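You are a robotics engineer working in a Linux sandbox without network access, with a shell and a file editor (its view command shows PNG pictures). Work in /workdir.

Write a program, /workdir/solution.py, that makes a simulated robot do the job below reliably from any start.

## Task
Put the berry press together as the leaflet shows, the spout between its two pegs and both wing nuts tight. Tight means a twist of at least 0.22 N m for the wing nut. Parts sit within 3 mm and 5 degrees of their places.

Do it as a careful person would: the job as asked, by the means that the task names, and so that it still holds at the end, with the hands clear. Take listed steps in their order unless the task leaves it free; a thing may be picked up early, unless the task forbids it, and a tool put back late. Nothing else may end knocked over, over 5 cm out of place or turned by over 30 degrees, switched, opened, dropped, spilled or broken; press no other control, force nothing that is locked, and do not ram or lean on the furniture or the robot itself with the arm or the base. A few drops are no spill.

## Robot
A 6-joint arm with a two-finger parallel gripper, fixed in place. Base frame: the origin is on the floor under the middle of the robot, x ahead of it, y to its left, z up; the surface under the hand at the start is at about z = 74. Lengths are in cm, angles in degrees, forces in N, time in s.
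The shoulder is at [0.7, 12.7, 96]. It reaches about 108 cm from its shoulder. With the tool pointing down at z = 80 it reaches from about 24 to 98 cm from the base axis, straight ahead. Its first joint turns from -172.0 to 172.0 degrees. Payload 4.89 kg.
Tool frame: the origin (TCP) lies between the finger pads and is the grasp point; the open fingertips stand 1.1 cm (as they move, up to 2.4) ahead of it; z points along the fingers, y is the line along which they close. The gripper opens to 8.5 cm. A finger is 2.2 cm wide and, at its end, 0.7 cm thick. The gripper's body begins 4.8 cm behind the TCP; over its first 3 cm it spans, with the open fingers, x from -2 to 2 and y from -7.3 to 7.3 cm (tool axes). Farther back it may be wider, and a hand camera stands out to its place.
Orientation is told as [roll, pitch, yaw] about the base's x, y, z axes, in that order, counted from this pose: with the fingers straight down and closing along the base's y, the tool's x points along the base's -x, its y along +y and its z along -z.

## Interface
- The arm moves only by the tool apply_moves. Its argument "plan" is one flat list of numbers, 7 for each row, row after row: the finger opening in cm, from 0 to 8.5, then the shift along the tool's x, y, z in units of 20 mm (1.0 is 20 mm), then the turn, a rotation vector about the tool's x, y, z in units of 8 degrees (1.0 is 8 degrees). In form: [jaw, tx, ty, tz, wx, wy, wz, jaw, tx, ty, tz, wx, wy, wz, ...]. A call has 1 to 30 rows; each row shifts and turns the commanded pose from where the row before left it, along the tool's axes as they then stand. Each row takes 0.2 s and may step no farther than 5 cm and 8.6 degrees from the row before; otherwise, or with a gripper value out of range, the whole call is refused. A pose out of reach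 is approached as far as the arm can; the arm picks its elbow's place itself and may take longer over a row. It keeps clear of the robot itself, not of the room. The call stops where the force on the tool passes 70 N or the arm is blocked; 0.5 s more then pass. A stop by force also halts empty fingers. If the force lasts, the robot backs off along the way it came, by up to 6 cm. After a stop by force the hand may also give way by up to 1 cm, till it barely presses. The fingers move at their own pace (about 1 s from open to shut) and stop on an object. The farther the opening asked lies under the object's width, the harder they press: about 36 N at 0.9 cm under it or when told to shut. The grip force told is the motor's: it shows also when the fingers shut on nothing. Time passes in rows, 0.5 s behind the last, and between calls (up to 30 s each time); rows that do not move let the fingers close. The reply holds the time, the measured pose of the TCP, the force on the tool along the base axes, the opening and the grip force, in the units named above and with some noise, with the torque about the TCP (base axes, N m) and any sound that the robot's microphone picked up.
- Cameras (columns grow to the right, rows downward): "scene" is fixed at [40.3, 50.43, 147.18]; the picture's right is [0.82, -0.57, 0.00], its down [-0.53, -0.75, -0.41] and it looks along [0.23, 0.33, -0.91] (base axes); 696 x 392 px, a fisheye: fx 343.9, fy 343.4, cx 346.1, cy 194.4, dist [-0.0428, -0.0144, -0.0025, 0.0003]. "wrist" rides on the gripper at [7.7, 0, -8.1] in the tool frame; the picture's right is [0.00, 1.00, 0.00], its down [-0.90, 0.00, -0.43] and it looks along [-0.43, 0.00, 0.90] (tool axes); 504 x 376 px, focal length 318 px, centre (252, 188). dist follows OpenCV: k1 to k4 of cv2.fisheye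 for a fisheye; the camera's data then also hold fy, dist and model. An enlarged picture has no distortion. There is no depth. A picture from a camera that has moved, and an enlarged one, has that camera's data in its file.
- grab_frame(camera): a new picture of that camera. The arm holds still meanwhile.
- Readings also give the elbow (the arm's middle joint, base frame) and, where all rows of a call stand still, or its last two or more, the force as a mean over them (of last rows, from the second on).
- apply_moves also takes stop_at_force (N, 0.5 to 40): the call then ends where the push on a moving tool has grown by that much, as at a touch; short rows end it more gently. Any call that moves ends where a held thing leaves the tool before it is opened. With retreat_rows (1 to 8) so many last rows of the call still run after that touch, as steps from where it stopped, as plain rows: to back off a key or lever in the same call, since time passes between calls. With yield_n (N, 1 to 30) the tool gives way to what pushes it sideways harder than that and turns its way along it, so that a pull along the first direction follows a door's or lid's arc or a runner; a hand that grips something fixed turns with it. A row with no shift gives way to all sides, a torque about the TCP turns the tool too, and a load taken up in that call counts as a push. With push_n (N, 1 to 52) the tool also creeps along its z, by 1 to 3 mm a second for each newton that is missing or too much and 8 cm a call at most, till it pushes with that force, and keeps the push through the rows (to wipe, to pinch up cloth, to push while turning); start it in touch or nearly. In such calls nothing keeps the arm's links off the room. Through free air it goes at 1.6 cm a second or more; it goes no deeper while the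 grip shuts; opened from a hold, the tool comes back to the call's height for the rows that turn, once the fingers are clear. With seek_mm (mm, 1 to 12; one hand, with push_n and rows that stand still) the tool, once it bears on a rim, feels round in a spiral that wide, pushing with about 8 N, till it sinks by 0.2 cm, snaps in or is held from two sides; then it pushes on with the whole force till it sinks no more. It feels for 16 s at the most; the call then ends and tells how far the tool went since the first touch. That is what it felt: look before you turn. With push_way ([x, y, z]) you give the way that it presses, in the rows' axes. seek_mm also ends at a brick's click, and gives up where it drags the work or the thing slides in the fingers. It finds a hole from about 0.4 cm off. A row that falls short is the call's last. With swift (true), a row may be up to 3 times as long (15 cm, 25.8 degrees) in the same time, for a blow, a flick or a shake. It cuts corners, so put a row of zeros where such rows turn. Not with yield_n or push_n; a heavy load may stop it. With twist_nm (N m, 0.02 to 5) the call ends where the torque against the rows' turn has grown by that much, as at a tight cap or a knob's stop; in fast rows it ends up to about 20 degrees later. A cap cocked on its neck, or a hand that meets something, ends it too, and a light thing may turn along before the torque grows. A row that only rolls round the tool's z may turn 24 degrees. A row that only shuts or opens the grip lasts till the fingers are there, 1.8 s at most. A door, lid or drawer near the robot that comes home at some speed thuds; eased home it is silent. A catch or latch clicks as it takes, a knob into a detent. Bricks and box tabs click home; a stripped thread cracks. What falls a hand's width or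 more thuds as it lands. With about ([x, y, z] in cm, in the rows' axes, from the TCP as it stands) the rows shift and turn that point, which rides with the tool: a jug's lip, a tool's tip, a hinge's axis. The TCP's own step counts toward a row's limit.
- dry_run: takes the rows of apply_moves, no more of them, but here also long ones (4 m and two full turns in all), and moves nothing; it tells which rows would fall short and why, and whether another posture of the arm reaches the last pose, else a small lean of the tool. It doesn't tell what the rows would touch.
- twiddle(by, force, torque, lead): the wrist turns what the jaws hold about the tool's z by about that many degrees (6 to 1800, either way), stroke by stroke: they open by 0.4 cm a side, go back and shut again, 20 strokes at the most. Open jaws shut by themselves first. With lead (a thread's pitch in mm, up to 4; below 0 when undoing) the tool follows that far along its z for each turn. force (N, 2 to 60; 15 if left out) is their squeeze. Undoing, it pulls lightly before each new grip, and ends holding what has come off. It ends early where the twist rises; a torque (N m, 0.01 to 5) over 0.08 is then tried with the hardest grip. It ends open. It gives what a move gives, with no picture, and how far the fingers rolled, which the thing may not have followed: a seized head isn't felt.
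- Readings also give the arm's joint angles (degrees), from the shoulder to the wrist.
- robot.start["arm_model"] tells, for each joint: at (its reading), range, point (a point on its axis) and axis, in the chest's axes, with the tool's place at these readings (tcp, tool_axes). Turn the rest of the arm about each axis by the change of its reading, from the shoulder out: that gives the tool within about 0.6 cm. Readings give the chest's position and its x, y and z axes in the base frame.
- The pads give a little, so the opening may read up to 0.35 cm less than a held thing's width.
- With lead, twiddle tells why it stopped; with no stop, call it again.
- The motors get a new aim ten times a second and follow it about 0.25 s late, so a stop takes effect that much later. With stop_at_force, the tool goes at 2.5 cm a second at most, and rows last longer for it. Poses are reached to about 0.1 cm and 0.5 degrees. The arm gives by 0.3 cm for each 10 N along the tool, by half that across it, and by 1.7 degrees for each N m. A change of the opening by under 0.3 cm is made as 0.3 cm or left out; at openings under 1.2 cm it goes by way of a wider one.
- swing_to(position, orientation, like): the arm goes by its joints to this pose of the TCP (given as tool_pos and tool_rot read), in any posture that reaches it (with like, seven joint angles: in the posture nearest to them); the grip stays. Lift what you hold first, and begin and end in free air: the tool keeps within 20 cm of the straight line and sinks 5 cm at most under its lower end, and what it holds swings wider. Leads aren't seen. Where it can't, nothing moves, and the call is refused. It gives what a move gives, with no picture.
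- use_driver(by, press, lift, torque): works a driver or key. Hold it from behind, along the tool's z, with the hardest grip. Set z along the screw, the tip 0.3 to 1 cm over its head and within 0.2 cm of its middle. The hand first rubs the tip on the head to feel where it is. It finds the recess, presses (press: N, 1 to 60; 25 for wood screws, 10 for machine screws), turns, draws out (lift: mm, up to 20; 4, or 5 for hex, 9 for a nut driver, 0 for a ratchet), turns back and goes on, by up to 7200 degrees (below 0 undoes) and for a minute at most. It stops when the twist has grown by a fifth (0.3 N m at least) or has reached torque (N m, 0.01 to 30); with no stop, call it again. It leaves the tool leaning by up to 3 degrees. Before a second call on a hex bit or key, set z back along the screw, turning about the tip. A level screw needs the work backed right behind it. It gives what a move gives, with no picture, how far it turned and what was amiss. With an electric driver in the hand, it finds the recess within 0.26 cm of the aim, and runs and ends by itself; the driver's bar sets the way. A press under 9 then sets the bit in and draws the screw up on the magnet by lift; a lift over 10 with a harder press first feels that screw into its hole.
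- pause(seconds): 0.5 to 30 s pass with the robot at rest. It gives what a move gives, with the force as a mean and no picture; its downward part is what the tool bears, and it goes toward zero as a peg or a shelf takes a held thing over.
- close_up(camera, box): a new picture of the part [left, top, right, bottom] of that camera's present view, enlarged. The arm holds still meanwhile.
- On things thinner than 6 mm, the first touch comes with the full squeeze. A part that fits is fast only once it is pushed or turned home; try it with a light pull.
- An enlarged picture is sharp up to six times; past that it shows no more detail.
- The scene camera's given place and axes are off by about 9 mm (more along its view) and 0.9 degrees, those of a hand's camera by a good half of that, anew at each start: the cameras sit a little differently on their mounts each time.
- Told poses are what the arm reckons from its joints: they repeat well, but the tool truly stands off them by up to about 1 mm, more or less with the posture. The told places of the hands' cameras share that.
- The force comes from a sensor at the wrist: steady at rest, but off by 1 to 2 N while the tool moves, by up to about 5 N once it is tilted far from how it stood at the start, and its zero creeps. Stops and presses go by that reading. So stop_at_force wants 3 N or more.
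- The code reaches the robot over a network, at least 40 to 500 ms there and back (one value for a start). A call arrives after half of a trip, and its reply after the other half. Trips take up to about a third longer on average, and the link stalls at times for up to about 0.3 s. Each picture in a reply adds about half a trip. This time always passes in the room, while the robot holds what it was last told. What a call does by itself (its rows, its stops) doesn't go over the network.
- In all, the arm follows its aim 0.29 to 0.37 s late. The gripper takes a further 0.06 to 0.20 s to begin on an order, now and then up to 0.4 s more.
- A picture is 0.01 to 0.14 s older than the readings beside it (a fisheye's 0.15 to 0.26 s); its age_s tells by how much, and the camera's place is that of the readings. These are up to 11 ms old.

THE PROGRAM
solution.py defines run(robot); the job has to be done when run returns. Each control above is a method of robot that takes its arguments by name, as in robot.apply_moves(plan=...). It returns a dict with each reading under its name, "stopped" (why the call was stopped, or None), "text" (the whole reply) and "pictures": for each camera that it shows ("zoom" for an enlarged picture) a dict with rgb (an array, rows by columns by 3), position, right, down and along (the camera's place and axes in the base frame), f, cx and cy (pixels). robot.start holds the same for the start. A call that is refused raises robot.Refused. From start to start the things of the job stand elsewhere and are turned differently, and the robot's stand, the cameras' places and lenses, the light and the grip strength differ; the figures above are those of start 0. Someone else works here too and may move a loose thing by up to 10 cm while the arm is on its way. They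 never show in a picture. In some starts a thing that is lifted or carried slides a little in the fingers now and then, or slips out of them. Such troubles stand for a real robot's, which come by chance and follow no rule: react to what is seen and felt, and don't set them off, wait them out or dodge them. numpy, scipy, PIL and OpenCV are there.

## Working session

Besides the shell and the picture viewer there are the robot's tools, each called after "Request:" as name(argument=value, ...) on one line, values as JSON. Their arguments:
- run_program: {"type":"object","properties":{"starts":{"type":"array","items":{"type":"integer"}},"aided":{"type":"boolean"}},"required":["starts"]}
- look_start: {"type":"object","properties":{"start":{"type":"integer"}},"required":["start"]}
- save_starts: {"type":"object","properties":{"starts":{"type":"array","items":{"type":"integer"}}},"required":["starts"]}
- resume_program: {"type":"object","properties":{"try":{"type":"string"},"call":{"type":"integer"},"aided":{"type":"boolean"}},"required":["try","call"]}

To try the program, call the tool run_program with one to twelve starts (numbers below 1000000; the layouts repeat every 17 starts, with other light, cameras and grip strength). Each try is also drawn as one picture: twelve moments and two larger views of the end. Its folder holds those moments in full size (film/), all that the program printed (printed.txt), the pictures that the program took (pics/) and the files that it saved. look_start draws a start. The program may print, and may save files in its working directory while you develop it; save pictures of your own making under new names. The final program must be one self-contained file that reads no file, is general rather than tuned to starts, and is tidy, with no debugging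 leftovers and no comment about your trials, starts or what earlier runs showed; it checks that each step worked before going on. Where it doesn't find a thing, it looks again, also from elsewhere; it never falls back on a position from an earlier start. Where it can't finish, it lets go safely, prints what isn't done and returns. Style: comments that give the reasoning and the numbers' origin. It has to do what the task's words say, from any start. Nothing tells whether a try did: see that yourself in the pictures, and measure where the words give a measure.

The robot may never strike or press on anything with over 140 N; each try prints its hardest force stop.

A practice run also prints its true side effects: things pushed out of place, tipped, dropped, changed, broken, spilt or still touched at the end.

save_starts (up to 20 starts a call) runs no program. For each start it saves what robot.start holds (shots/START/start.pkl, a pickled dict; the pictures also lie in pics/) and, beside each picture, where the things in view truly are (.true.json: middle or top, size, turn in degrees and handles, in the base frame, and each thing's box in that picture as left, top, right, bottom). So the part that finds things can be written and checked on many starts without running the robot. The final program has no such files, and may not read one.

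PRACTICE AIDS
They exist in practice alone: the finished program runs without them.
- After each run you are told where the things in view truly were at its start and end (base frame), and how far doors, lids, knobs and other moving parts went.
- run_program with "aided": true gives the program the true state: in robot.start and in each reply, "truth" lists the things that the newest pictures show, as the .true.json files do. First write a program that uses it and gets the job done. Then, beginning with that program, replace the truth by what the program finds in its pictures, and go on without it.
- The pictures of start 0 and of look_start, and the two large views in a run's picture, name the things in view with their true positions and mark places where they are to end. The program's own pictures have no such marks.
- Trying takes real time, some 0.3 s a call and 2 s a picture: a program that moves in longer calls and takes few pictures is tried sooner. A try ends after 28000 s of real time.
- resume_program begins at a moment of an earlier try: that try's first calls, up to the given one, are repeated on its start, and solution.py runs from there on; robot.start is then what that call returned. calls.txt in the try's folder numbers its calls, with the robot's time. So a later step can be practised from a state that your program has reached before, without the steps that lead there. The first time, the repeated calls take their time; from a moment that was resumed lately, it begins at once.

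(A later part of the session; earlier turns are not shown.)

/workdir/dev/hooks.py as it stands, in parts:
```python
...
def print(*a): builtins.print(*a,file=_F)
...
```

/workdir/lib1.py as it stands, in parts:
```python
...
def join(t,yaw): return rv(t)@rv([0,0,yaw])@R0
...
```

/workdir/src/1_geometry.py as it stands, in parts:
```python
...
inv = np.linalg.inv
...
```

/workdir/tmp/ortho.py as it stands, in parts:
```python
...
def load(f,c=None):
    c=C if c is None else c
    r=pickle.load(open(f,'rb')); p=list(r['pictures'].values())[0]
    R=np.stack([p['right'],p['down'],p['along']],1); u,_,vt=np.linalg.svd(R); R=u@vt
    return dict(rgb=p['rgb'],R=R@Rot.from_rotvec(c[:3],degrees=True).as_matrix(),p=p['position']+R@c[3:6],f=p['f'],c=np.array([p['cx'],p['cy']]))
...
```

Request:
run_program(starts=[24,28,31,17,19,20,22,23,30,33], aided=false)

```text
start 24: the program ran to its end; ended at 1502 s after 900 calls; force stops 0; side effects: none; picture: runs/071_start24/film.png
truly, at the start (base frame, cm): juice pan middle [72.6, 18.5, 75.4], turned -41.0 degrees; press stave middle [20.6, 48.7, 80.3], turned 46.0 degrees; press stave middle [24.3, 45.3, 80.3], turned 46.0 degrees; press stave middle [27.9, 41.8, 80.3], turned 46.0 degrees; press stave middle [31.5, 38.4, 80.3], turned 46.0 degrees; press stave middle [25.3, 53.6, 80.3], turned 46.0 degrees; press stave middle [28.9, 50.2, 80.3], turned 46.0 degrees; press stave middle [32.6, 46.8, 80.3], turned 46.0 degrees; press stave middle [36.2, 43.3, 80.3], turned 46.0 degrees; basket hoop middle [46.7, 61.0, 75.1], turned 97.0 degrees; press ram middle [36.8, 78.5, 80.0], turned 151.0 degrees; press beam middle [82.3, 10.2, 75.1], turned 46.0 degrees; wing nut middle [73.5, -7.8, 75.2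], turned -164.0 degrees; wing nut middle [98.9, 13.0, 75.2], turned 37.0 degrees; berry press base middle [55.2, 36.1, 84.8], turned -45.0 degrees
truly, at the end (base frame, cm): juice pan middle [53.8, 34.8, 78.0], turned -45.0 degrees; press stave middle [51.1, 32.1, 82.5], turned 135.0 degrees; press stave middle [49.4, 36.0, 82.5], turned 91.0 degrees; press stave middle [60.8, 36.1, 82.5], turned -90.0 degrees; press stave middle [51.1, 40.1, 82.5], turned -135.0 degrees; press stave middle [55.1, 30.4, 82.5], turned 1.0 degrees; press stave middle [55.1, 41.7, 82.5], turned 180.0 degrees; press stave middle [59.2, 40.0, 82.5], turned -44.0 degrees; press stave middle [59.1, 32.0, 82.5], turned -135.0 degrees; basket hoop middle [55.2, 36.1, 87.2], turned 46.0 degrees; press ram middle [55.1, 36.1, 84.8], turned 107.0 degrees; press beam middle [55.2, 36.2, 91.9], turned -45.0 degrees; wing nut middle [47.8, 43.4, 94.2], turned 89.0 degrees; wing nut middle [62.5, 28.7, 94.2], turned -56.0 degrees; berry press base middle [55.2, 36.1, 84.8], turned -45.0 degrees; leaflet middle [85.0, 51.8, 87.3], turned -43.0 degrees
Setback: the fingers met something over the hoop.
The press is together and both wing nuts are tight.

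start 28: the program ran to its end; ended at 1550 s after 873 calls; force stops 0; side effects: none; picture: runs/071_start28/film.png
truly, at the start (base frame, cm): juice pan middle [87.4, 19.3, 75.4], turned 135.0 degrees; press stave middle [37.6, 55.6, 80.3], turned 29.0 degrees; press stave middle [40.0, 51.2, 80.3], turned 29.0 degrees; press stave middle [42.4, 46.8, 80.3], turned 29.0 degrees; press stave middle [44.8, 42.4, 80.3], turned 29.0 degrees; press stave middle [43.6, 58.9, 80.3], turned 29.0 degrees; press stave middle [46.0, 54.5, 80.3], turned 29.0 degrees; press stave middle [48.4, 50.1, 80.3], turned 29.0 degrees; press stave middle [50.8, 45.7, 80.3], turned 29.0 degrees; basket hoop middle [62.6, 63.2, 75.1], turned 65.0 degrees; press ram middle [48.1, 74.9, 80.0], turned -149.0 degrees; press beam middle [93.2, 5.9, 75.1], turned 47.0 degrees; wing nut middle [83.8, -14.1, 75.2], turned -61.0 degrees; wing nut middle [94.8, -5.6, 75.2], turned -44.0 degrees; stave holder middle [44.2, 50.6, 75.4], turned -61.0 degrees; berry press base middle [65.8, 32.5, 84.8], turned -45.0 degrees
truly, at the end (base frame, cm): juice pan middle [64.4, 31.2, 78.0], turned -46.0 degrees; press stave middle [61.6, 28.5, 82.5], turned 134.0 degrees; press stave middle [60.0, 32.5, 82.5], turned 89.0 degrees; press stave middle [71.4, 32.4, 82.5], turned -91.0 degrees; press stave middle [61.6, 36.5, 82.5], turned -136.0 degrees; press stave middle [65.6, 26.7, 82.5], turned -1.0 degrees; press stave middle [65.7, 38.1, 82.5], turned 179.0 degrees; press stave middle [69.8, 36.4, 82.5], turned -46.0 degrees; press stave middle [69.7, 28.4, 82.5], turned -136.0 degrees; basket hoop middle [65.7, 32.5, 87.2], turned -1.0 degrees; press ram middle [65.7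, 32.4, 84.8], turned 166.0 degrees; press beam middle [65.9, 32.5, 91.9], turned -45.0 degrees; wing nut middle [58.4, 39.9, 94.2], turned 2.0 degrees; wing nut middle [73.1, 25.2, 94.2], turned -26.0 degrees; berry press base middle [65.8, 32.5, 84.8], turned -45.0 degrees; leaflet middle [92.5, 48.5, 87.3], turned -41.0 degrees
The press is together and both wing nuts are tight.

start 31: the program ran to its end; ended at 2103 s after 1054 calls; force stops 0; side effects: none; picture: runs/071_start31/film.png
truly, at the start (base frame, cm): juice pan middle [95.8, 27.5, 75.4], turned -43.0 degrees; press stave middle [36.8, 51.5, 80.3], turned 60.0 degrees; press stave middle [41.1, 49.0, 80.3], turned 60.0 degrees; press stave middle [45.5, 46.5, 80.3], turned 60.0 degrees; press stave middle [49.8, 44.1, 80.3], turned 60.0 degrees; press stave middle [40.2, 57.4, 80.3], turned 60.0 degrees; press stave middle [44.5, 54.9, 80.3], turned 60.0 degrees; press stave middle [48.9, 52.4, 80.3], turned 60.0 degrees; press stave middle [53.2, 50.0, 80.3], turned 60.0 degrees; basket hoop middle [61.6, 62.8, 75.1], turned 153.0 degrees; press ram middle [45.7, 76.7, 80.0], turned -116.0 degrees; press beam middle [98.1, 11.2, 75.1], turned 47.0 degrees; wing nut middle [81.4, -12.2, 75.2], turned 131.0 degrees; wing nut middle [108.5, 5.1, 75.2], turned -55.0 degrees
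truly, at the end (base frame, cm): juice pan middle [68.0, 34.8, 78.0], turned -45.0 degrees; press stave middle [65.3, 32.0, 82.5], turned 135.0 degrees; press stave middle [63.6, 36.0, 82.5], turned 90.0 degrees; press stave middle [75.0, 36.1, 82.5], turned -90.0 degrees; press stave middle [65.3, 40.0, 82.5], turned -135.0 degrees; press stave middle [69.3, 30.4, 82.5], turned 0.0 degrees; press stave middle [69.3, 41.8, 82.5], turned -180.0 degrees; press stave middle [73.4, 40.1, 82.5], turned -45.0 degrees; press stave middle [73.3, 32.0, 82.5], turned 45.0 degrees; basket hoop middle [69.2, 36.1, 87.1], turned 90.0 degrees; press ram middle [69.4, 36.0, 84.8], turned -160.0 degrees; press beam middle [69.2, 36.1, 91.9], turned -45.0 degrees; wing nut middle [61.9, 43.4, 94.1], turned -19.0 degrees; wing nut middle [76.6, 28.7, 94.3], turned -104.0 degrees; berry press base middle [69.3, 36.1, 84.8], turned -45.0 degrees
Setback: the fingers met something over the pan.
The press is together and both wing nuts are tight.

start 17: the program ran to its end; ended at 1557 s after 823 calls; force stops 0; side effects: none; picture: runs/071_start17/film.png
truly, at the start (base frame, cm): juice pan middle [73.4, 20.1, 75.4], turned -43.0 degrees; press stave middle [22.8, 50.7, 80.3], turned 36.0 degrees; press stave middle [25.8, 46.7, 80.3], turned 36.0 degrees; press stave middle [28.8, 42.7, 80.3], turned 36.0 degrees; press stave middle [31.7, 38.6, 80.3], turned 36.0 degrees; press stave middle [28.3, 54.8, 80.3], turned 36.0 degrees; press stave middle [31.3, 50.7, 80.3], turned 36.0 degrees; press stave middle [34.2, 46.7, 80.3], turned 36.0 degrees; press stave middle [37.2, 42.7, 80.3], turned 36.0 degrees; basket hoop middle [52.4, 67.5, 75.1],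 turned -126.0 degrees; press ram middle [42.1, 84.0, 80.0], turned 45.0 degrees; press beam middle [92.5, 17.3, 75.1], turned 43.0 degrees; wing nut middle [64.5, -2.7, 75.2], turned 135.0 degrees; wing nut middle [90.7, 5.1, 75.2], turned 18.0 degrees; berry press base middle [58.7, 39.6, 84.8], turned -45.0 degrees
truly, at the end (base frame, cm): juice pan middle [57.1, 38.0, 78.0], turned -45.0 degrees; press stave middle [54.4, 35.2, 82.5], turned 134.0 degrees; press stave middle [52.7, 39.2, 82.5], turned 89.0 degrees; press stave middle [64.1, 39.4, 82.5], turned -90.0 degrees; press stave middle [54.4, 43.4, 82.5], turned -135.0 degrees; press stave middle [58.4, 33.6, 82.5], turned -1.0 degrees; press stave middle [58.4, 45.0, 82.5], turned 180.0 degrees; press stave middle [62.4, 43.4, 82.5], turned -46.0 degrees; press stave middle [62.5, 35.4, 82.5], turned -135.0 degrees; basket hoop middle [58.3, 39.3, 87.1], turned -135.0 degrees; press ram middle [58.3, 39.3, 84.8], turned 0.0 degrees; press beam middle [58.5, 39.4, 91.9], turned -44.0 degrees; wing nut middle [51.0, 46.7, 94.1], turned 134.0 degrees; wing nut middle [65.8, 32.1, 94.2], turned -1.0 degrees; berry press base middle [58.4, 39.4, 84.8], turned -45.0 degrees; leaflet middle [84.8, 52.8, 87.3], turned -40.0 degrees
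The press is together and both wing nuts are tight.

start 19: the program ran to its end; ended at 1712 s after 795 calls; force stops 0; side effects: none; picture: runs/071_start19/film.png
truly, at the start (base frame, cm): juice pan middle [76.6, 16.8, 75.4], turned -49.0 degrees; press stave middle [24.9, 46.5, 80.3], turned 15.0 degrees; press stave middle [26.2, 41.6, 80.3], turned 15.0 degrees; press stave middle [27.5, 36.8, 80.3], turned 15.0 degrees; press stave middle [28.8, 32.0, 80.3], turned 15.0 degrees; press stave middle [31.5, 48.2, 80.3], turned 15.0 degrees; press stave middle [32.8, 43.4, 80.3], turned 15.0 degrees; press stave middle [34.1, 38.6, 80.3], turned 15.0 degrees; press stave middle [35.4, 33.8, 80.3], turned 15.0 degrees; basket hoop middle [62.1, 60.0, 75.1], turned -135.0 degrees; press ram middle [43.5, 70.1, 80.0], turned 171.0 degrees; press beam middle [84.1, 3.6, 75.1], turned 46.0 degrees; wing nut middle [91.1, 0.0, 75.2], turned 153.0 degrees; wing nut middle [100.6, 6.0, 75.2], turned -133.0 degrees; berry press base middle [58.7, 32.5, 84.8], turned -45.0 degrees; stave holder middle [30.1, 40.1, 75.4], turned -75.0 degrees
truly, at the end (base frame, cm): juice pan middle [57.4, 31.2, 78.0], turned -45.0 degrees; press stave middle [54.6, 28.5, 82.5], turned 134.0 degrees; press stave middle [53.0, 32.4, 82.5], turned 89.0 degrees; press stave middle [64.4, 32.4, 82.5], turned -92.0 degrees; press stave middle [54.6, 36.5, 82.5], turned -136.0 degrees; press stave middle [58.6, 26.8, 82.5], turned -1.0 degrees; press stave middle [58.8, 38.2, 82.5], turned 178.0 degrees; press stave middle [62.8, 36.4, 82.5], turned -46.0 degrees; press stave middle [62.8, 28.5, 82.5], turned -136.0 degrees; basket hoop middle [58.6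, 32.4, 87.2], turned 178.0 degrees; press ram middle [58.7, 32.4, 84.8], turned 126.0 degrees; press beam middle [58.7, 32.5, 91.9], turned -45.0 degrees; wing nut middle [51.3, 39.9, 94.1], turned 139.0 degrees; wing nut middle [66.0, 25.2, 94.3], turned -77.0 degrees; berry press base middle [58.7, 32.5, 84.8], turned -45.0 degrees; leaflet middle [88.5, 42.0, 87.3], turned -40.0 degrees
The press is together and both wing nuts are tight.

start 20: the program ran to its end; ended at 1693 s after 959 calls; force stops 0; side effects: none; picture: runs/071_start20/film.png
truly, at the start (base frame, cm): juice pan middle [89.5, 33.6, 75.4], turned -20.0 degrees; press stave middle [33.9, 63.0, 80.3], turned 19.0 degrees; press stave middle [35.5, 58.2, 80.3], turned 19.0 degrees; press stave middle [37.1, 53.5, 80.3], turned 19.0 degrees; press stave middle [38.7, 48.7, 80.3], turned 19.0 degrees; press stave middle [40.3, 65.1, 80.3], turned 19.0 degrees; press stave middle [41.9, 60.4, 80.3], turned 19.0 degrees; press stave middle [43.5, 55.7, 80.3], turned 19.0 degrees; press stave middle [45.1, 50.9, 80.3], turned 19.0 degrees; basket hoop middle [52.4, 76.5, 75.1], turned 159.0 degrees; press ram middle [36.1, 88.3, 80.0], turned 48.0 degrees; press beam middle [73.1, 11.9, 75.1], turned 84.0 degrees; wing nut middle [95.9, 2.3, 75.2], turned 45.0 degrees; wing nut middle [102.1, 13.0, 75.2], turned 167.0 degrees; berry press base middle [62.2, 43.1, 84.8], turned -45.0 degrees; stave holder middle [39.5, 56.9, 75.4], turned -71.0 degrees
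truly, at the end (base frame, cm): juice pan middle [61.0, 41.9, 78.0], turned -45.0 degrees; press stave middle [58.2, 39.1, 82.5], turned 135.0 degrees; press stave middle [56.6, 43.2, 82.5], turned 91.0 degrees; press stave middle [67.9, 43.2, 82.5], turned -90.0 degrees; press stave middle [58.2, 47.2, 82.5], turned -135.0 degrees; press stave middle [62.3, 37.5, 82.5], turned 1.0 degrees; press stave middle [62.3, 48.8, 82.5], turned -179.0 degrees; press stave middle [66.2, 47.2, 82.5], turned -45.0 degrees; press stave middle [66.3, 39.1, 82.5], turned -134.0 degrees; basket hoop middle [62.3, 43.2, 87.2], turned 92.0 degrees; press ram middle [62.1, 43.1, 84.8], turned 5.0 degrees; press beam middle [62.2, 43.2, 91.9], turned -45.0 degrees; wing nut middle [69.6, 35.8, 94.2], turned -113.0 degrees; wing nut middle [54.9, 50.5, 94.2], turned -37.0 degrees; berry press base middle [62.2, 43.1, 84.8], turned -45.0 degrees
Setback: the fingers missed the pan.
Setback: the pan slipped out of the fingers.
Setback: the beam slipped out of the fingers.
The press is together and both wing nuts are tight.

start 22: the program ran to its end; ended at 1364 s after 800 calls; force stops 0; side effects: none; picture: runs/071_start22/film.png
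truly, at the start (base frame, cm): juice pan middle [67.7, 19.8, 75.4], turned -45.0 degrees; press stave middle [22.0, 54.9, 80.3], turned 48.0 degrees; press stave middle [25.7, 51.5, 80.3], turned 48.0 degrees; press stave middle [29.5, 48.2, 80.3], turned 48.0 degrees; press stave middle [33.2, 44.9, 80.3], turned 48.0 degrees; press stave middle [26.5, 60.0, 80.3], turned 48.0 degrees; press stave middle [30.3, 56.6, 80.3], turned 48.0 degrees; press stave middle [34.0, 53.3, 80.3], turned 48.0 degrees; press stave middle [37.7, 50.0, 80.3], turned 48.0 degrees; basket hoop middle [35.2, 75.6, 75.1], turned 131.0 degrees; press ram middle [15.6, 64.6, 80.0], turned -15.0 degrees; press beam middle [78.6, 14.0, 75.1], turned 45.0 degrees; wing nut middle [76.6, 1.6, 75.2], turned -32.0 degrees; wing nut middle [88.9, 30.6, 75.2], turned 81.0 degrees; berry press base middle [51.6, 39.6, 84.8], turned -45.0 degrees; stave holder middle [29.9, 52.4, 75.4], turned -42.0 degrees
truly, at the end (base frame, cm): juice pan middle [50.3, 38.2, 78.0], turned -45.0 degrees; press stave middle [47.6, 35.5, 82.5], turned 135.0 degrees; press stave middle [45.9, 39.5, 82.5], turned 90.0 degrees; press stave middle [57.3, 39.4, 82.5], turned -90.0 degrees; press stave middle [47.5, 43.5, 82.5], turned -136.0 degrees; press stave middle [51.6, 33.8, 82.5], turned 0.0 degrees; press stave middle [51.6, 45.2, 82.5], turned -180.0 degrees; press stave middle [55.5, 43.6, 82.5], turned -45.0 degrees; press stave middle [55.6, 35.5, 82.5], turned 45.0 degrees; basket hoop middle [51.6, 39.6, 87.2], turned 135.0 degrees; press ram middle [51.6, 39.4, 84.8], turned -59.0 degrees; press beam middle [51.7, 39.7, 91.9], turned -45.0 degrees; wing nut middle [44.3, 47.0, 94.2], turned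 -110.0 degrees; wing nut middle [59.0, 32.2, 94.2], turned -43.0 degrees; berry press base middle [51.6, 39.6, 84.8], turned -45.0 degrees; leaflet middle [71.4, 65.5, 87.3], turned -56.0 degrees
Setback: the ram is not where it was.
The press is together and both wing nuts are tight.

start 23: the program ran to its end; ended at 1499 s after 798 calls; force stops 0; side effects: none; picture: runs/071_start23/film.png
truly, at the start (base frame, cm): juice pan middle [75.9, 7.8, 75.4], turned -45.0 degrees; press stave middle [27.1, 43.7, 80.3], turned 34.0 degrees; press stave middle [29.9, 39.5, 80.3], turned 34.0 degrees; press stave middle [32.7, 35.4, 80.3], turned 34.0 degrees; press stave middle [35.5, 31.3, 80.3], turned 34.0 degrees; press stave middle [32.7, 47.5, 80.3], turned 34.0 degrees; press stave middle [35.5, 43.4, 80.3], turned 34.0 degrees; press stave middle [38.3, 39.2, 80.3], turned 34.0 degrees; press stave middle [41.1, 35.1, 80.3], turned 34.0 degrees; basket hoop middle [63.8, 55.0, 75.1], turned 134.0 degrees; press ram middle [46.6, 66.6, 80.0], turned -179.0 degrees; press beam middle [90.8, 4.0, 75.1], turned 46.0 degrees; wing nut middle [78.9, -8.6, 75.2], turned -122.0 degrees; wing nut middle [99.8, -1.1, 75.2], turned -133.0 degrees; stave holder middle [34.1, 39.4, 75.4], turned -56.0 degrees
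truly, at the end (base frame, cm): juice pan middle [60.9, 27.7, 78.0], turned -44.0 degrees; press stave middle [58.3, 24.9, 82.5], turned 137.0 degrees; press stave middle [56.5, 28.9, 82.5], turned 92.0 degrees; press stave middle [67.9, 29.1, 82.5], turned -88.0 degrees; press stave middle [58.1, 32.9, 82.5], turned -134.0 degrees; press stave middle [62.2, 23.3, 82.5], turned 1.0 degrees; press stave middle [62.1, 34.7, 82.5], turned -179.0 degrees; press stave middle [66.2, 33.1, 82.5], turned -43.0 degrees; press stave middle [66.3, 25.0, 82.5], turned -134.0 degrees; basket hoop middle [62.3, 29.0, 87.1], turned 91.0 degrees; press ram middle [62.3, 28.9, 84.8], turned 137.0 degrees; press beam middle [62.2, 29.0, 91.9], turned -45.0 degrees; wing nut middle [69.6, 21.6, 94.2], turned -145.0 degrees; wing nut middle [54.9, 36.3, 94.1], turned -7.0 degrees; berry press base middle [62.2, 29.0, 84.8], turned -45.0 degrees; leaflet middle [94.6, 41.3, 87.3], turned -29.0 degrees
The press is together and both wing nuts are tight.

start 30: the program ran to its end; ended at 1831 s after 938 calls; force stops 0; side effects: none; picture: runs/071_start30/film.png
truly, at the start (base frame, cm): juice pan middle [85.3, 11.8, 75.4], turned -49.0 degrees; press stave middle [33.3, 36.1, 80.3], turned 80.0 degrees; press stave middle [38.2, 35.3, 80.3], turned 80.0 degrees; press stave middle [43.1, 34.4, 80.3], turned 80.0 degrees; press stave middle [48.0, 33.6, 80.3], turned 80.0 degrees; press stave middle [34.4, 42.8, 80.3], turned 80.0 degrees; press stave middle [39.3, 42.0, 80.3], turned 80.0 degrees; press stave middle [44.3, 41.1, 80.3], turned 80.0 degrees; press stave middle [49.2, 40.3, 80.3], turned 80.0 degrees; basket hoop middle [65.6, 60.3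, 75.1], turned 116.0 degrees; press ram middle [30.3, 62.3, 80.0], turned -32.0 degrees; press beam middle [99.9, 6.4, 75.1], turned 39.0 degrees; wing nut middle [93.8, -16.3, 75.2], turned 150.0 degrees; wing nut middle [108.1, 3.9, 75.2], turned -77.0 degrees; berry press base middle [69.3, 29.0, 84.8], turned -45.0 degrees; stave holder middle [41.2, 38.2, 75.4], turned -10.0 degrees
truly, at the end (base frame, cm): juice pan middle [68.0, 27.7, 78.0], turned -45.0 degrees; press stave middle [65.2, 25.0, 82.5], turned 134.0 degrees; press stave middle [63.6, 29.1, 82.5], turned -91.0 degrees; press stave middle [75.0, 29.0, 82.5], turned 89.0 degrees; press stave middle [65.3, 33.1, 82.5], turned -134.0 degrees; press stave middle [69.2, 23.3, 82.5], turned 179.0 degrees; press stave middle [69.4, 34.7, 82.5], turned 180.0 degrees; press stave middle [73.4, 33.0, 82.5], turned -46.0 degrees; press stave middle [73.3, 24.9, 82.5], turned -136.0 degrees; basket hoop middle [69.4, 29.0, 87.2], turned 45.0 degrees; press ram middle [69.3, 29.1, 84.8], turned -77.0 degrees; press beam middle [69.4, 29.0, 91.9], turned -45.0 degrees; wing nut middle [61.9, 36.4, 94.1], turned 171.0 degrees; wing nut middle [76.6, 21.6, 94.2], turned -61.0 degrees; berry press base middle [69.3, 29.0, 84.8], turned -45.0 degrees
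The press is together and both wing nuts are tight.

start 33: the program ran to its end; ended at 1510 s after 844 calls; force stops 0; side effects: none; picture: runs/071_start33/film.png
truly, at the start (base frame, cm): juice pan middle [74.5, 8.5, 75.4], turned -47.0 degrees; press stave middle [27.6, 39.7, 80.3], turned 59.0 degrees; press stave middle [31.9, 37.1, 80.3], turned 59.0 degrees; press stave middle [36.1, 34.5, 80.3], turned 59.0 degrees; press stave middle [40.4, 31.9, 80.3], turned 59.0 degrees; press stave middle [31.1, 45.5, 80.3], turned 59.0 degrees; press stave middle [35.4, 42.9, 80.3], turned 59.0 degrees; press stave middle [39.7, 40.3, 80.3], turned 59.0 degrees; press stave middle [43.9, 37.7, 80.3], turned 59.0 degrees; basket hoop middle [51.1, 53.6, 75.1], turned -61.0 degrees; press ram middle [40.5, 68.8, 80.0], turned -62.0 degrees; press beam middle [90.9, 7.2, 75.1], turned 44.0 degrees; wing nut middle [80.1, -18.9, 75.2], turned 108.0 degrees; wing nut middle [95.9, -1.6, 75.2], turned 102.0 degrees; berry press base middle [62.2, 29.0, 84.8], turned -45.0 degrees
truly, at the end (base frame, cm): juice pan middle [60.9, 27.7, 78.0], turned -45.0 degrees; press stave middle [58.1, 25.0, 82.5], turned 136.0 degrees; press stave middle [56.5, 29.0, 82.5], turned 91.0 degrees; press stave middle [67.8, 29.0, 82.5], turned -89.0 degrees; press stave middle [62.2, 23.3, 82.5], turned 1.0 degrees; press stave middle [62.1, 34.7, 82.5], turned -179.0 degrees; press stave middle [66.2, 33.0, 82.5], turned -44.0 degrees; press stave middle [66.2, 24.9, 82.5], turned -134.0 degrees; basket hoop middle [62.1, 28.9, 87.1], turned -89.0 degrees; press ram middle [62.2, 28.8, 84.8], turned -106.0 degrees; press beam middle [62.2, 29.0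, 91.9], turned -45.0 degrees; wing nut middle [54.8, 36.3, 94.1], turned 131.0 degrees; wing nut middle [69.6, 21.6, 94.3], turned 100.0 degrees; berry press base middle [62.2, 29.0, 84.8], turned -45.0 degrees; leaflet middle [85.5, 50.5, 87.3], turned -41.0 degrees
Setback: the base is not where it was.
The press is together and both wing nuts are tight.
```

```bash
cd /workdir && ls runs/071_start31 | head; tail -5 runs/071_start31/calls.txt; grep -rl "truly" runs/071_start31 | head
```

```text
calls.txt
film
film.png
pics
printed.txt
solution.py
1050 2097.6 s apply_moves
1051 2098.0 s close_up
1052 2098.7 s dry_run
1053 2102.2 s apply_moves
1054 2102.5 s close_up
```

View /workdir/runs/071_start31/film.png

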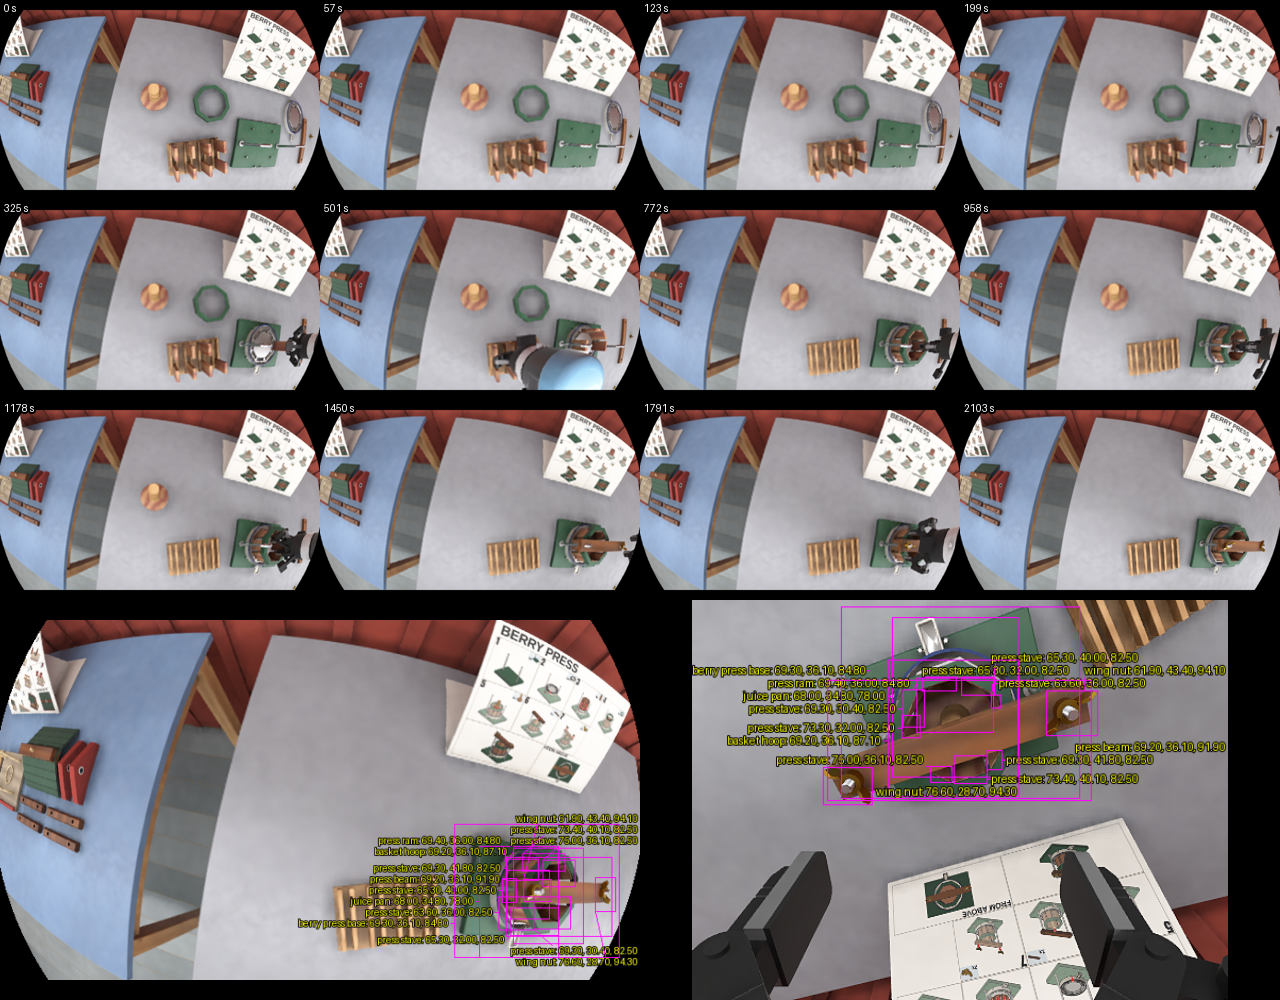

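```bash
cd /workdir
cat dev/hooks.py; cat res.sh; cat dev/drop.py; ls runs/071_start31/pics | head -60 | tr '\n' ' '
```

```text
# ======================= development hooks =======================
import pickle, traceback, time as _time
KINDS={'juice pan':PAN,'press stave':STAVE,'basket hoop':HOOP,'press ram':RAM,'press beam':BEAM,'wing nut':NUT,'berry press base':BASE,'stave holder':HOLDER,'leaflet':LEAFLET}
DEV=dict(views=[],fits=[],truth=[],calls=0,job=None)
import builtins
_F=open('dev.txt','w',buffering=1)
def print(*a): builtins.print(*a,file=_F)
def _log(*a):
    print(f"[{DEV['calls']} {DEV['job'].arm.reading['time_s']:.0f}s v{len(DEV['views'])-1}]",*a)
class _Robot:
    def __init__(s,r): s.r=r; s.start=r.start; s.Refused=r.Refused
    def __getattr__(s,n):
        f=getattr(s.r,n)
        def g(**k):
            DEV['calls']+=1; r=f(**k)
            if r.get('pictures') and 'truth' in r:
                DEV['truth']=r['truth']
                if DEV.get('step')==0:
                    T=DEV.setdefault('t0',[]); T+=[t for t in r['truth'] if not any(u['name']==t['name'] and norm(np.subtract(u['centre'],t['centre']))<1 for u in T)]; pickle.dump(T,open('truth0.pkl','wb'))
            if n=='dry_run' and 'fall short' in r['text']: _log('   DRY',r['text'][:200].replace('\n',' '))
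            if n!='dry_run':
                t=r['text']; known=('time_s','tool_','ft_','finger_gap','grasp_force','joint','elbow','chest')
                extra=[l for l in t.split('\n') if l and not l.startswith(known+('mean force',))]
                if n=='apply_moves' and extra: _log('   >',' | '.join(extra).replace("; the commanded pose now lies on the row's line, as far along as the tool got",'').replace('the force on the tool changed by as much as was asked','FORCE').replace('; the commanded pose is now the measured one','')[:230],r['tool_pos'],r['ft_force'],r['ft_torque'][2],r['finger_gap'])
            return r
        return g
_view_of=Eye.view_of
def view_of(s,reply,name):
    v=_view_of(s,reply,name); p=reply['pictures'][name]; v.no=len(DEV['views']); v.truth=reply.get('truth',[])
    DEV['views'].append(dict(pic=dict(p,rgb=cv2.imencode('.jpg',p['rgb'],[1,97])[1]),tool=v.tool,gap=s.arm.gap,truth=v.truth)); return v
Eye.view_of=view_of
def true_mid(th):
    c=np.vstack(th.shape.corners); m=(c.min(0)+c.max(0))/2
    if th.shape is PAN: m=np.array([0,-1.8,1.42])
    return moved(th.pose,m)
def versus(th,truth):
    T=[t for t in truth if KINDS.get(t['name']) is th.shape]
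    if not T: return ''
    m=true_mid(th); t=min(T,key=lambda t:norm(m-t['centre'])); per={HOOP:45,RAM:1e-3,PAN:360,BASE:360}.get(th.shape,180)
    e=m-t['centre']; return f"err({e[0]:.2f},{e[1]:.2f},{e[2]:.2f} w{wrap(yaw_of(th.pose)-t['yaw'],per):.1f} t{tilt_of(th.pose):.1f}/{t['tilt']})"
_best_fit=Eye.best_fit
def best_fit(s,views,group,starts,spread,frame=None):
    rec=dict(views=[v.no for v in views],group=[s.things.index(g) for g in group],things=[(t.name,[k for k,v in KINDS.items() if v is t.shape][0],t.pose) for t in s.things],starts=starts,spread=spread,frame=frame,mount=s.mount)
    b=group[0].pose; q=_best_fit(s,views,group,starts,spread,frame); rec['result']=[g.pose for g in group]; DEV['fits'].append(rec)
    d=inv(frame if frame is not None else shift(place(b))); d=d@group[0].pose@inv(b)@inv(d)
    _log(f"  fit{len(DEV['fits'])-1} {group[0].name}{'+' if len(group)>1 else ''} {q:.2f} by",np.round(place(d),2),np.round(rotvec(d),1),versus(group[0],views[-1].truth)); return q
Eye.best_fit=best_fit
def report(truth=None):
    job=DEV['job']; truth=truth or DEV['truth']; B=job.scene.base.pose; out=[]
    tb=[t for t in truth if t['name']=='berry press base']
    if tb: B=at(np.r_[tb[0]['centre'][:2],TABLE],B) if norm((place(B)-tb[0]['centre'])[:2])>.15 else B
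    for t in truth:
        p=moved(inv(B),t['centre']); S=KINDS.get(t['name']); w=t['yaw']-yaw_of(B)
        if abs(p[0])>12 or abs(p[1])>9 or S is BASE: continue
        if S is STAVE:
            a=round(bearing(p)/45)*45; e=p-along(a)*5.7; out.append(f"s{a%360}({e@along(a):.2f},{e@along(a+90):.2f},{p[2]-8.5:.1f} t{t['tilt']})")
        else:
            e=p-{PAN:[0,-1.8,4.02],HOOP:[0,0,13.15],RAM:[0,0,10.84],BEAM:[0,0,17.94],NUT:[np.sign(p[0])*10.4,0,20.26]}.get(S,0)
            out.append(f"{t['name'].split()[-1]}({e[0]:.2f},{e[1]:.2f},{e[2]:.2f} w{wrap(w,{HOOP:45,BEAM:180,PAN:360}.get(S,1e-3)):.0f} t{t['tilt']})")
    _log('TRUE',' '.join(sorted(out)))
def _wrap(cls,name,after=None):
    f=getattr(cls,name)
    def g(s,*a,**k):
        _log(name,*[getattr(x,'name',x) for x in a if isinstance(x,(Thing,int,float))]); r=f(s,*a,**k)
        if after: after(s,r,*a)
        return r
    setattr(cls,name,g)
def _chosen(s,r,part,seat,*a):
    g=part.pose@seat.pose; _log(f'  grip {seat.kind} cost {seat.cost:.1f} at',np.round(place(g),1))
_wrap(Hand,'take',_chosen); _wrap(Hand,'make_handy'); _wrap(Hand,'put'); _wrap(Hand,'park'); _wrap(Job,'press_down'); _wrap(Job,'spread'); _wrap(Job,'screw'); _wrap(Scene,'locate'); _wrap(Scene,'survey'); _wrap(Scene,'locate_fallen',lambda s,r,th:_log('  fallen?',r,np.round(place(th.pose),1),versus(th,DEV['truth']))); _wrap(Scene,'inspect',lambda *a:report()); _wrap(Scene,'calibrate',lambda s,r,*a:_log('  base',versus(s.base,DEV['truth']),np.round(place(s.eye.mount),2),np.round(rotvec(s.eye.mount),2)))
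def _lost(s,*a):
    r=s.arm.robot.grab_frame(camera='scene')['truth']+s.arm.robot.grab_frame(camera='wrist')['truth']
    _log('AROUND',sorted({(t['name'].split()[-1],*t['centre'],t['yaw'],t['tilt']) for t in r if t['tilt']>3 or norm((place(s.arm.pose)-t['centre'])[:2])<9 and t['name']!='berry press base'}))
_wrap(Hand,'recover',_lost)
_wrap(Hand,'aim_at',lambda s,*a:_log('  load',s.arm.reading['ft_force'],s.arm.reading['grasp_force'],s.arm.gap))
_init=Job.__init__
def init(s,robot): _init(s,robot); DEV['job']=s
Job.__init__=init
_run=run
def run(robot):
    t0=_time.process_time()
    try: _run(_Robot(robot))
    except Exception: print('CRASH',traceback.format_exc()[-900:]); builtins.print('CRASH',traceback.format_exc()[-120:])
    try:
        r=robot.grab_frame(camera='wrist'); T=r.get('truth',[]); r=robot.grab_frame(camera='scene'); T+=[t for t in r.get('truth',[]) if t not in T]
        if T: report(T)
    except Exception as e: print('no report',e)
    pickle.dump(dict(views=DEV['views'],fits=DEV['fits'],start={k:v for k,v in robot.start.items() if k!='pictures'}),open('log.pkl','wb')); print(f'cpu {_time.process_time()-t0:.0f}s')

def _state(job):
    sc,arm=job.scene,job.arm; ix=lambda L:[sc.things.index(t) for t in L]
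    return dict(things=[(t.name,[k for k,v in KINDS.items() if v is t.shape][0],t.pose) for t in sc.things],press=ix(sc.press),stock=ix(sc.stock),seen=ix(sc.seen),spots=sc.spots,seats=[(sc.things.index(p),sc.things.index(q.bearer),q.poses) for p,q in job.seats.items()],mount=job.scene.eye.mount,aim=arm.aim,jaw=arm.jaw,calls=DEV['calls'])
_persist=Job.persist
def persist(s,step,*a):
    if step.__name__!='recover':
        k=DEV['step']=DEV.get('step',-1)+1
        if not DEV.get('first',0)<=k<=DEV.get('last',99): return True
        _log('==== STEP',k,step.__name__,*a)
        if s.scene.things: pickle.dump(_state(s),open(f'state{k}.pkl','wb'))
    return _persist(s,step,*a)
Job.persist=persist
def load_state(job,path):
    d=pickle.load(open(path,'rb')); sc,arm=job.scene,job.arm
    sc.things[:]=[Thing(n,KINDS[k],p) for n,k,p in d['things']]; T=sc.things
    sc.press=[T[i] for i in d['press']]; sc.stock=[T[i] for i in d['stock']]; sc.seen=[T[i] for i in d['seen']]; sc.spots=d['spots']; job.seats={T[i]:Seat(T[j],P,0,0) for i,j,P in d['seats']}
    sc.base,sc.holder=sc.all_of(BASE)+sc.all_of(HOLDER); job.scene.eye.mount=d['mount']; arm.aim=d['aim']; arm.jaw=d['jaw']; DEV['calls']=d['calls']; job.scene.eye.snap()

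_miss=Seat.miss
_inplace=Job.in_place
def in_place(s,part,views):
    r=_inplace(s,part,views); _log('  placed?',part.name,r,np.round(s.seats[part].miss(part),2),round(tilt_of(part.pose),1)); return r
Job.in_place=in_place
_rest=Arm.rest
def rest(s):
    r=_rest(s); _log('  rest torque',r['ft_torque'][2],'roll',s.roll,'force',r['ft_force']); return r
Arm.rest=rest
_wrap(Job,'nut_height',lambda s,r,*a:_log('  nut height',round(r,2)))
_note=Arm.note
def note(s,reading):
    h=s.held
    try: _note(s,reading)
    except Setback: _log('SLIP',h.name,np.round(place(h.pose),1),'tool',reading['tool_pos']); raise
Arm.note=note
#!/bin/bash
# ./res.sh RUN STEP [LASTSTEP] [extra.py]: builds a solution that resumes at that step; prints the call number
cd /workdir
python3 - "$@" <<'P'
import sys,pickle
run,k=sys.argv[1],int(sys.argv[2]); last=int(sys.argv[3]) if len(sys.argv)>3 else 99
raw=open(f'runs/{run}/state{k}.pkl','rb').read(); d=pickle.loads(raw)
open('dev/resume.py','w').write(f'''
DEV['first'],DEV['last']={k},{last}
_jrun=Job.run
def _resumed(s):
    open('in.pkl','wb').write({raw!r}); load_state(s,'in.pkl'); _jrun(s)
Job.run=_resumed
''')
print('resume',run,'call',d['calls'])
P
./build.sh dev/hooks.py $4 dev/resume.py

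# deliberate drops: step -> (share of the way, tilt)
_rng=np.random.default_rng(1)
def _drops(job):
    seed=int(abs(job.scene.base.pose[0,3])*10)+SALT; r=np.random.default_rng(seed)
    return {k:(r.uniform(0,SHARE),r.choice(TILTS)) for k in STEPS}
_follow=Arm.follow; _aim=Hand.aim_at
def aim_at(s,seat,index):
    D=DEV.setdefault('drops',_drops(DEV['job']))
    if seat.bearer.name!='table' and DEV['step'] in D: DEV['drop']=D.pop(DEV['step'])
    return _aim(s,seat,index)
def follow(s,path,**k):
    d=DEV.pop('drop',None)
    if d is None: return _follow(s,path,**k)
    _follow(s,path[:max(1,int(len(path)*d[0]))]); _log('DROP',d)
    for sg in (1,-1):
        g=shift(UP*2)@s.aim@turn(EY*d[1]*sg)
        if d[1] and s.room(g,s.obstacles(),s.gap,s.cargo())>0.5: s.move(g); break
    s.reading=s.robot.apply_moves(plan=[s.gap+0.7,0,0,0,0,0,0]); s.jaw=0.0; return _follow(s,[s.aim])
Hand.aim_at=aim_at; Arm.follow=follow
000_scene.json 000_scene.png 000_wrist.json 000_wrist.png 006_wrist.json 006_wrist.png 009_wrist.json 009_wrist.png 013_wrist.json 013_wrist.png 017_wrist.json 017_wrist.png 020_wrist.json 020_wrist.png 024_wrist.json 024_wrist.png 027_wrist.json 027_wrist.png 031_wrist.json 031_wrist.png 034_wrist.json 034_wrist.png 038_wrist.json 038_wrist.png 042_wrist.json 042_wrist.png 046_wrist.json 046_wrist.png 052_zoom.json 052_zoom.png 056_zoom.json 056_zoom.png 060_zoom.json 060_zoom.png 064_zoom.json 064_zoom.png 067_zoom.json 067_zoom.png 071_zoom.json 071_zoom.png 077_wrist.json 077_wrist.png 078_zoom.json 078_zoom.png 083_zoom.json 083_zoom.png 097_zoom.json 097_zoom.png 1002_zoom.json 1002_zoom.png 1005_zoom.json 1005_zoom.png 100_zoom.json 100_zoom.png 104_zoom.json 104_zoom.png 107_wrist.json 107_wrist.png 1114_zoom.json 1114_zoom.png 
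```

```bash
cd /workdir && for d in runs/059_start* runs/057_start*; do echo -n "$d: "; grep "placed? ram" $d/dev.txt | tail -1 | sed 's/.*placed?//' | tr '\n' ' '; grep TRUE $d/dev.txt | tail -1 | grep -o "\(ram\|pan\|hoop\)([^)]*)" | tr '\n' ' '; echo; done; awk '/STEP 11/,/STEP 12/' runs/059_start12/dev.txt | cut -c1-200
```

```text
runs/059_start1:  ram True [ 0.13 -0.06 -0.03] 0.0 hoop(0.03,0.10,0.02 w-1 t0) pan(-0.07,0.00,0.05 w-0 t0) ram(-0.07,0.10,0.03 w-0 t0) 
runs/059_start10:  ram True [-0.11 -0.05 -0.04] 0.0 hoop(-0.03,0.05,-0.01 w-2 t0) pan(-0.10,-0.06,0.02 w0 t0) ram(-0.10,-0.17,-0.00 w-0 t0) 
runs/059_start12:  ram True [ 0.   -0.05 -0.05] 0.2 hoop(0.01,-0.02,0.04 w1 t0) pan(0.01,-0.02,0.07 w0 t0) ram(0.11,-0.02,0.05 w-0 t0) 
runs/059_start14:  ram True [ 0.06 -0.1  -0.04] 0.3 hoop(-0.14,0.06,0.06 w-0 t1) pan(-0.07,-0.05,-0.01 w-0 t0) ram(0.07,-0.01,-0.03 w0 t0) 
runs/059_start15:  ram True [ 0.13 -0.08 -0.03] 0.2 hoop(-0.15,-0.11,-0.03 w1 t0) pan(-0.08,-0.07,-0.00 w0 t0) ram(0.06,-0.03,-0.02 w0 t0) 
runs/059_start4:  ram True [ 0.23 -0.09 -0.01] 0.1 hoop(0.04,0.04,-0.05 w-2 t0) pan(0.04,-0.06,-0.02 w0 t0) ram(0.04,0.14,-0.04 w-0 t0) 
runs/059_start8:  ram True [ 0.03 -0.16 -0.1 ] 0.1 hoop(-0.11,-0.01,-0.04 w-0 t0) pan(-0.11,0.09,-0.01 w-0 t0) ram(-0.04,-0.08,-0.03 w0 t0) 
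runs/059_start9:  ram True [-0.   -0.06 -0.01] 0.2 hoop(-0.15,0.11,-0.02 w0 t0) pan(-0.05,0.11,0.01 w0 t0) ram(-0.05,0.01,-0.01 w0 t0) 
runs/057_start0:  ram True [0.06 0.07] hoop(0.01,-0.15,-0.03 w-1 t0) pan(0.08,-0.11,-0.00 w0 t0) ram(0.01,-0.15,-0.02 w0 t0) 
runs/057_start10:  ram True [0.1  0.09] hoop(0.07,-0.01,0.05 w0 t0) pan(-0.00,0.02,-0.02 w0 t0) ram(0.07,-0.01,-0.04 w0 t0) 
runs/057_start12: pan(-0.12,-0.10,-0.02 w1 t0) 
runs/057_start13:  ram True [0.15 0.03] hoop(0.02,-0.06,0.09 w-1 t0) pan(-0.05,-0.03,0.02 w-1 t0) ram(0.02,0.08,0.00 w-0 t0) 
runs/057_start14: pan(-0.12,-0.04,-0.02 w0 t0) 
runs/057_start15: pan(-0.02,0.03,-0.02 w-0 t0) 
runs/057_start16:  ram True [0.12 0.17] hoop(0.05,-0.03,0.05 w1 t0) pan(0.12,0.00,-0.02 w0 t0) ram(-0.02,0.04,-0.04 w-0 t0) 
runs/057_start2:  ram True [0.08 0.14] hoop(-0.14,-0.14,0.05 w-1 t0) pan(-0.21,-0.11,-0.02 w0 t0) ram(-0.07,-0.07,-0.04 w-0 t0) 
runs/057_start3:  ram True [0.19 0.12] hoop(0.10,-0.05,0.09 w-0 t1) pan(0.03,-0.30,0.02 w-0 t0) ram(0.03,-0.26,-0.00 w0 t0) 
runs/057_start4: pan(0.05,-0.01,-0.02 w0 t0) 
runs/057_start5:  ram True [0.1  0.24] hoop(-0.01,-0.06,0.02 w2 t0) pan(-0.02,-0.10,0.05 w-0 t0) ram(-0.01,-0.06,0.03 w0 t0) 
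runs/057_start6:  ram True [0.09 0.07] hoop(-0.07,0.00,0.01 w1 t0) pan(0.07,-0.03,0.04 w0 t0) ram(0.07,-0.14,0.02 w-0 t0) 
[388 732s v72] ==== STEP 11 fit_ram
[388 732s v72] locate ram
[392 740s v74]   fit86 ram 0.86 by [-0.67 -0.1   0.  ] [0. 0. 0.] err(0.06,0.08,0.00 w-0.0 t0.0/0)
[392 740s v74] take ram
[396 745s v75]   fit87 ram 0.80 by [ 0.01 -0.01  0.  ] [ 0.  0. -0.] err(0.07,0.06,0.00 w-0.0 t0.0/0)
[405 760s v75]   grip (3.2, 0, 0) cost 0.0 at [81.8 33.3 88.8]
[405 760s v75] put 0
[405 760s v75] aim_at 0
[410 771s v77]   fit88 ram 0.86 by [0.   0.01 0.01] [-0.1 -0.2  0. ] err(-0.06,-0.04,-0.01 w0.0 t0.4/1)
[410 771s v77]   fit89 ram 0.86 by [ 0.01 -0.    0.01] [-0.  0. -0.] err(-0.06,-0.04,-0.00 w-0.0 t0.5/1)
[410 771s v77]   fit90 pan 0.77 by [-0.03  0.01  0.02] [ 0.  -0.   0.1] err(-0.01,0.01,0.09 w0.3 t0.2/0)
[410 771s v77]   load [-0.5, 0.2, -2.0] 25.6 3.15
[416 783s v77]    > stopped in row 6: FORCE [64.45, -13.55, 89.54] [-0.7, -0.2, -1.7] 0.01 3.15
[418 789s v77] inspect
[428 803s v80]   fit91 base 0.82 by [ 0.03 -0.03 -0.01] [-0.  -0.  -0.2] err(-0.01,-0.02,-0.02 w-0.1 t0.0/0)
[428 803s v80] TRUE hoop(-0.02,0.01,0.07 w1 t0) pan(-0.02,0.01,0.00 w0 t0) ram(0.08,0.01,-0.02 w-0 t0) s0(-0.02,0.02,0.0 t0) s135(0.05,-0.06,0.0 t0) s180(0.02,-0.00,0.0 t0) s225(0.04,0.06,0.0 t1) s270
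[428 803s v80]   fit92 ram 0.77 by [ 0.   -0.05 -0.05] [0.2 0.2 0. ] err(-0.01,0.04,0.06 w0.0 t0.2/0)
[428 803s v80]   placed? ram True [ 0.   -0.05 -0.05] 0.2
[428 803s v80] ==== STEP 12 fit_beam
```

```bash
cd /workdir && cat > tmp/offs.py <<'E'
# last fitted poses of pan / ram / hoop relative to the base, from log.pkl
import sys,pickle,numpy as np,glob
np.set_printoptions(precision=2,suppress=True)
for d in sys.argv[1:]:
    try: L=pickle.load(open(d+'/log.pkl','rb'))
    except Exception: continue
    out={}
    for f in L['fits']:
        T=f['things']; n=T[f['group'][0]][0]; B=[t[2] for t in T if t[0]=='base'][0]
        p=(np.linalg.inv(B)@f['result'][0])[:3,3]
        if n in('pan','ram','hoop') and len(f['views'])==3 and np.hypot(*p[:2])<1: out.setdefault(n,[]).append(p[:2])
    print(d[5:],' '.join(f"{n} {v[0] if n=='pan' else ''}{v[-1]}" for n,v in out.items()))
E
python3 tmp/offs.py runs/057_start{0,2,3,5,6,13,16} runs/059_start* runs/06[7-9]_start* runs/070_start*
```

```text
057_start0 pan [ 0.   -0.08][ 0.06 -0.11] hoop [-0.   -0.11] ram [ 0.03 -0.07]
057_start2 pan [-0.07 -0.14][-0.13 -0.11] hoop [-0.11 -0.18] ram [-0.02 -0.07]
057_start3 pan [0.02 0.02][ 0.04 -0.2 ] hoop [0.11 0.  ] ram [ 0.   -0.21]
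057_start5 pan [-0.11 -0.16][-0.12 -0.15] hoop [-0.1  -0.06] ram [-0.12 -0.04]
057_start6 pan [0.02 0.03][ 0.05 -0.05] hoop [-0.05  0.05] ram [ 0.06 -0.05]
057_start13 pan [-0.03  0.01][-0.01  0.02] hoop [0.02 0.  ] ram [0.01 0.09]
057_start16 pan [-0.06 -0.01][ 0.03 -0.03] hoop [-0.03 -0.04] ram [-0.06  0.02]
059_start1 pan [-0.    0.03][ 0.   -0.03] hoop [0.05 0.04] ram [0.06 0.1 ]
059_start10 pan [-0.01 -0.01][-0.05 -0.03] hoop [-0.04  0.03] ram [-0.08 -0.16]
059_start12 pan [-0.01  0.03][ 0.   -0.02] hoop [-0.06 -0.04] ram [ 0.05 -0.03]
059_start14 pan [-0.    0.04][0.02 0.03] hoop [-0.09  0.1 ] ram [0.05 0.  ]
059_start15 pan [-0.06 -0.1 ][-0.05 -0.03] hoop [-0.15 -0.06] ram [0.08 0.05]
059_start4 pan [0.   0.04][0.01 0.01] hoop [-0.04  0.05] ram [0.07 0.18]
059_start8 pan [0.   0.05][0.01 0.02] hoop [-0.02 -0.03] ram [ 0.07 -0.09]
059_start9 pan [0.01 0.03][ 0.   -0.02] hoop [-0.05  0.03] ram [ 0.06 -0.05]
067_start11 pan [0.   0.04][0.   0.04]
067_start3 pan [-0.03  0.02][-0.03  0.02]
067_start5 pan [-0.    0.03][-0.    0.03]
067_start7 pan [-0.04 -0.  ][-0.04 -0.  ]
068_start11 pan [ 0.01 -0.04][ 0.01 -0.04]
068_start3 pan [0.   0.02][0.   0.02]
068_start5 pan [-0.   -0.04][-0.   -0.04]
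068_start7 pan [ 0.09 -0.18][ 0.05 -0.2 ] hoop [-0. -0.] ram [ 0.05 -0.36]
069_start12 
070_start1 
```

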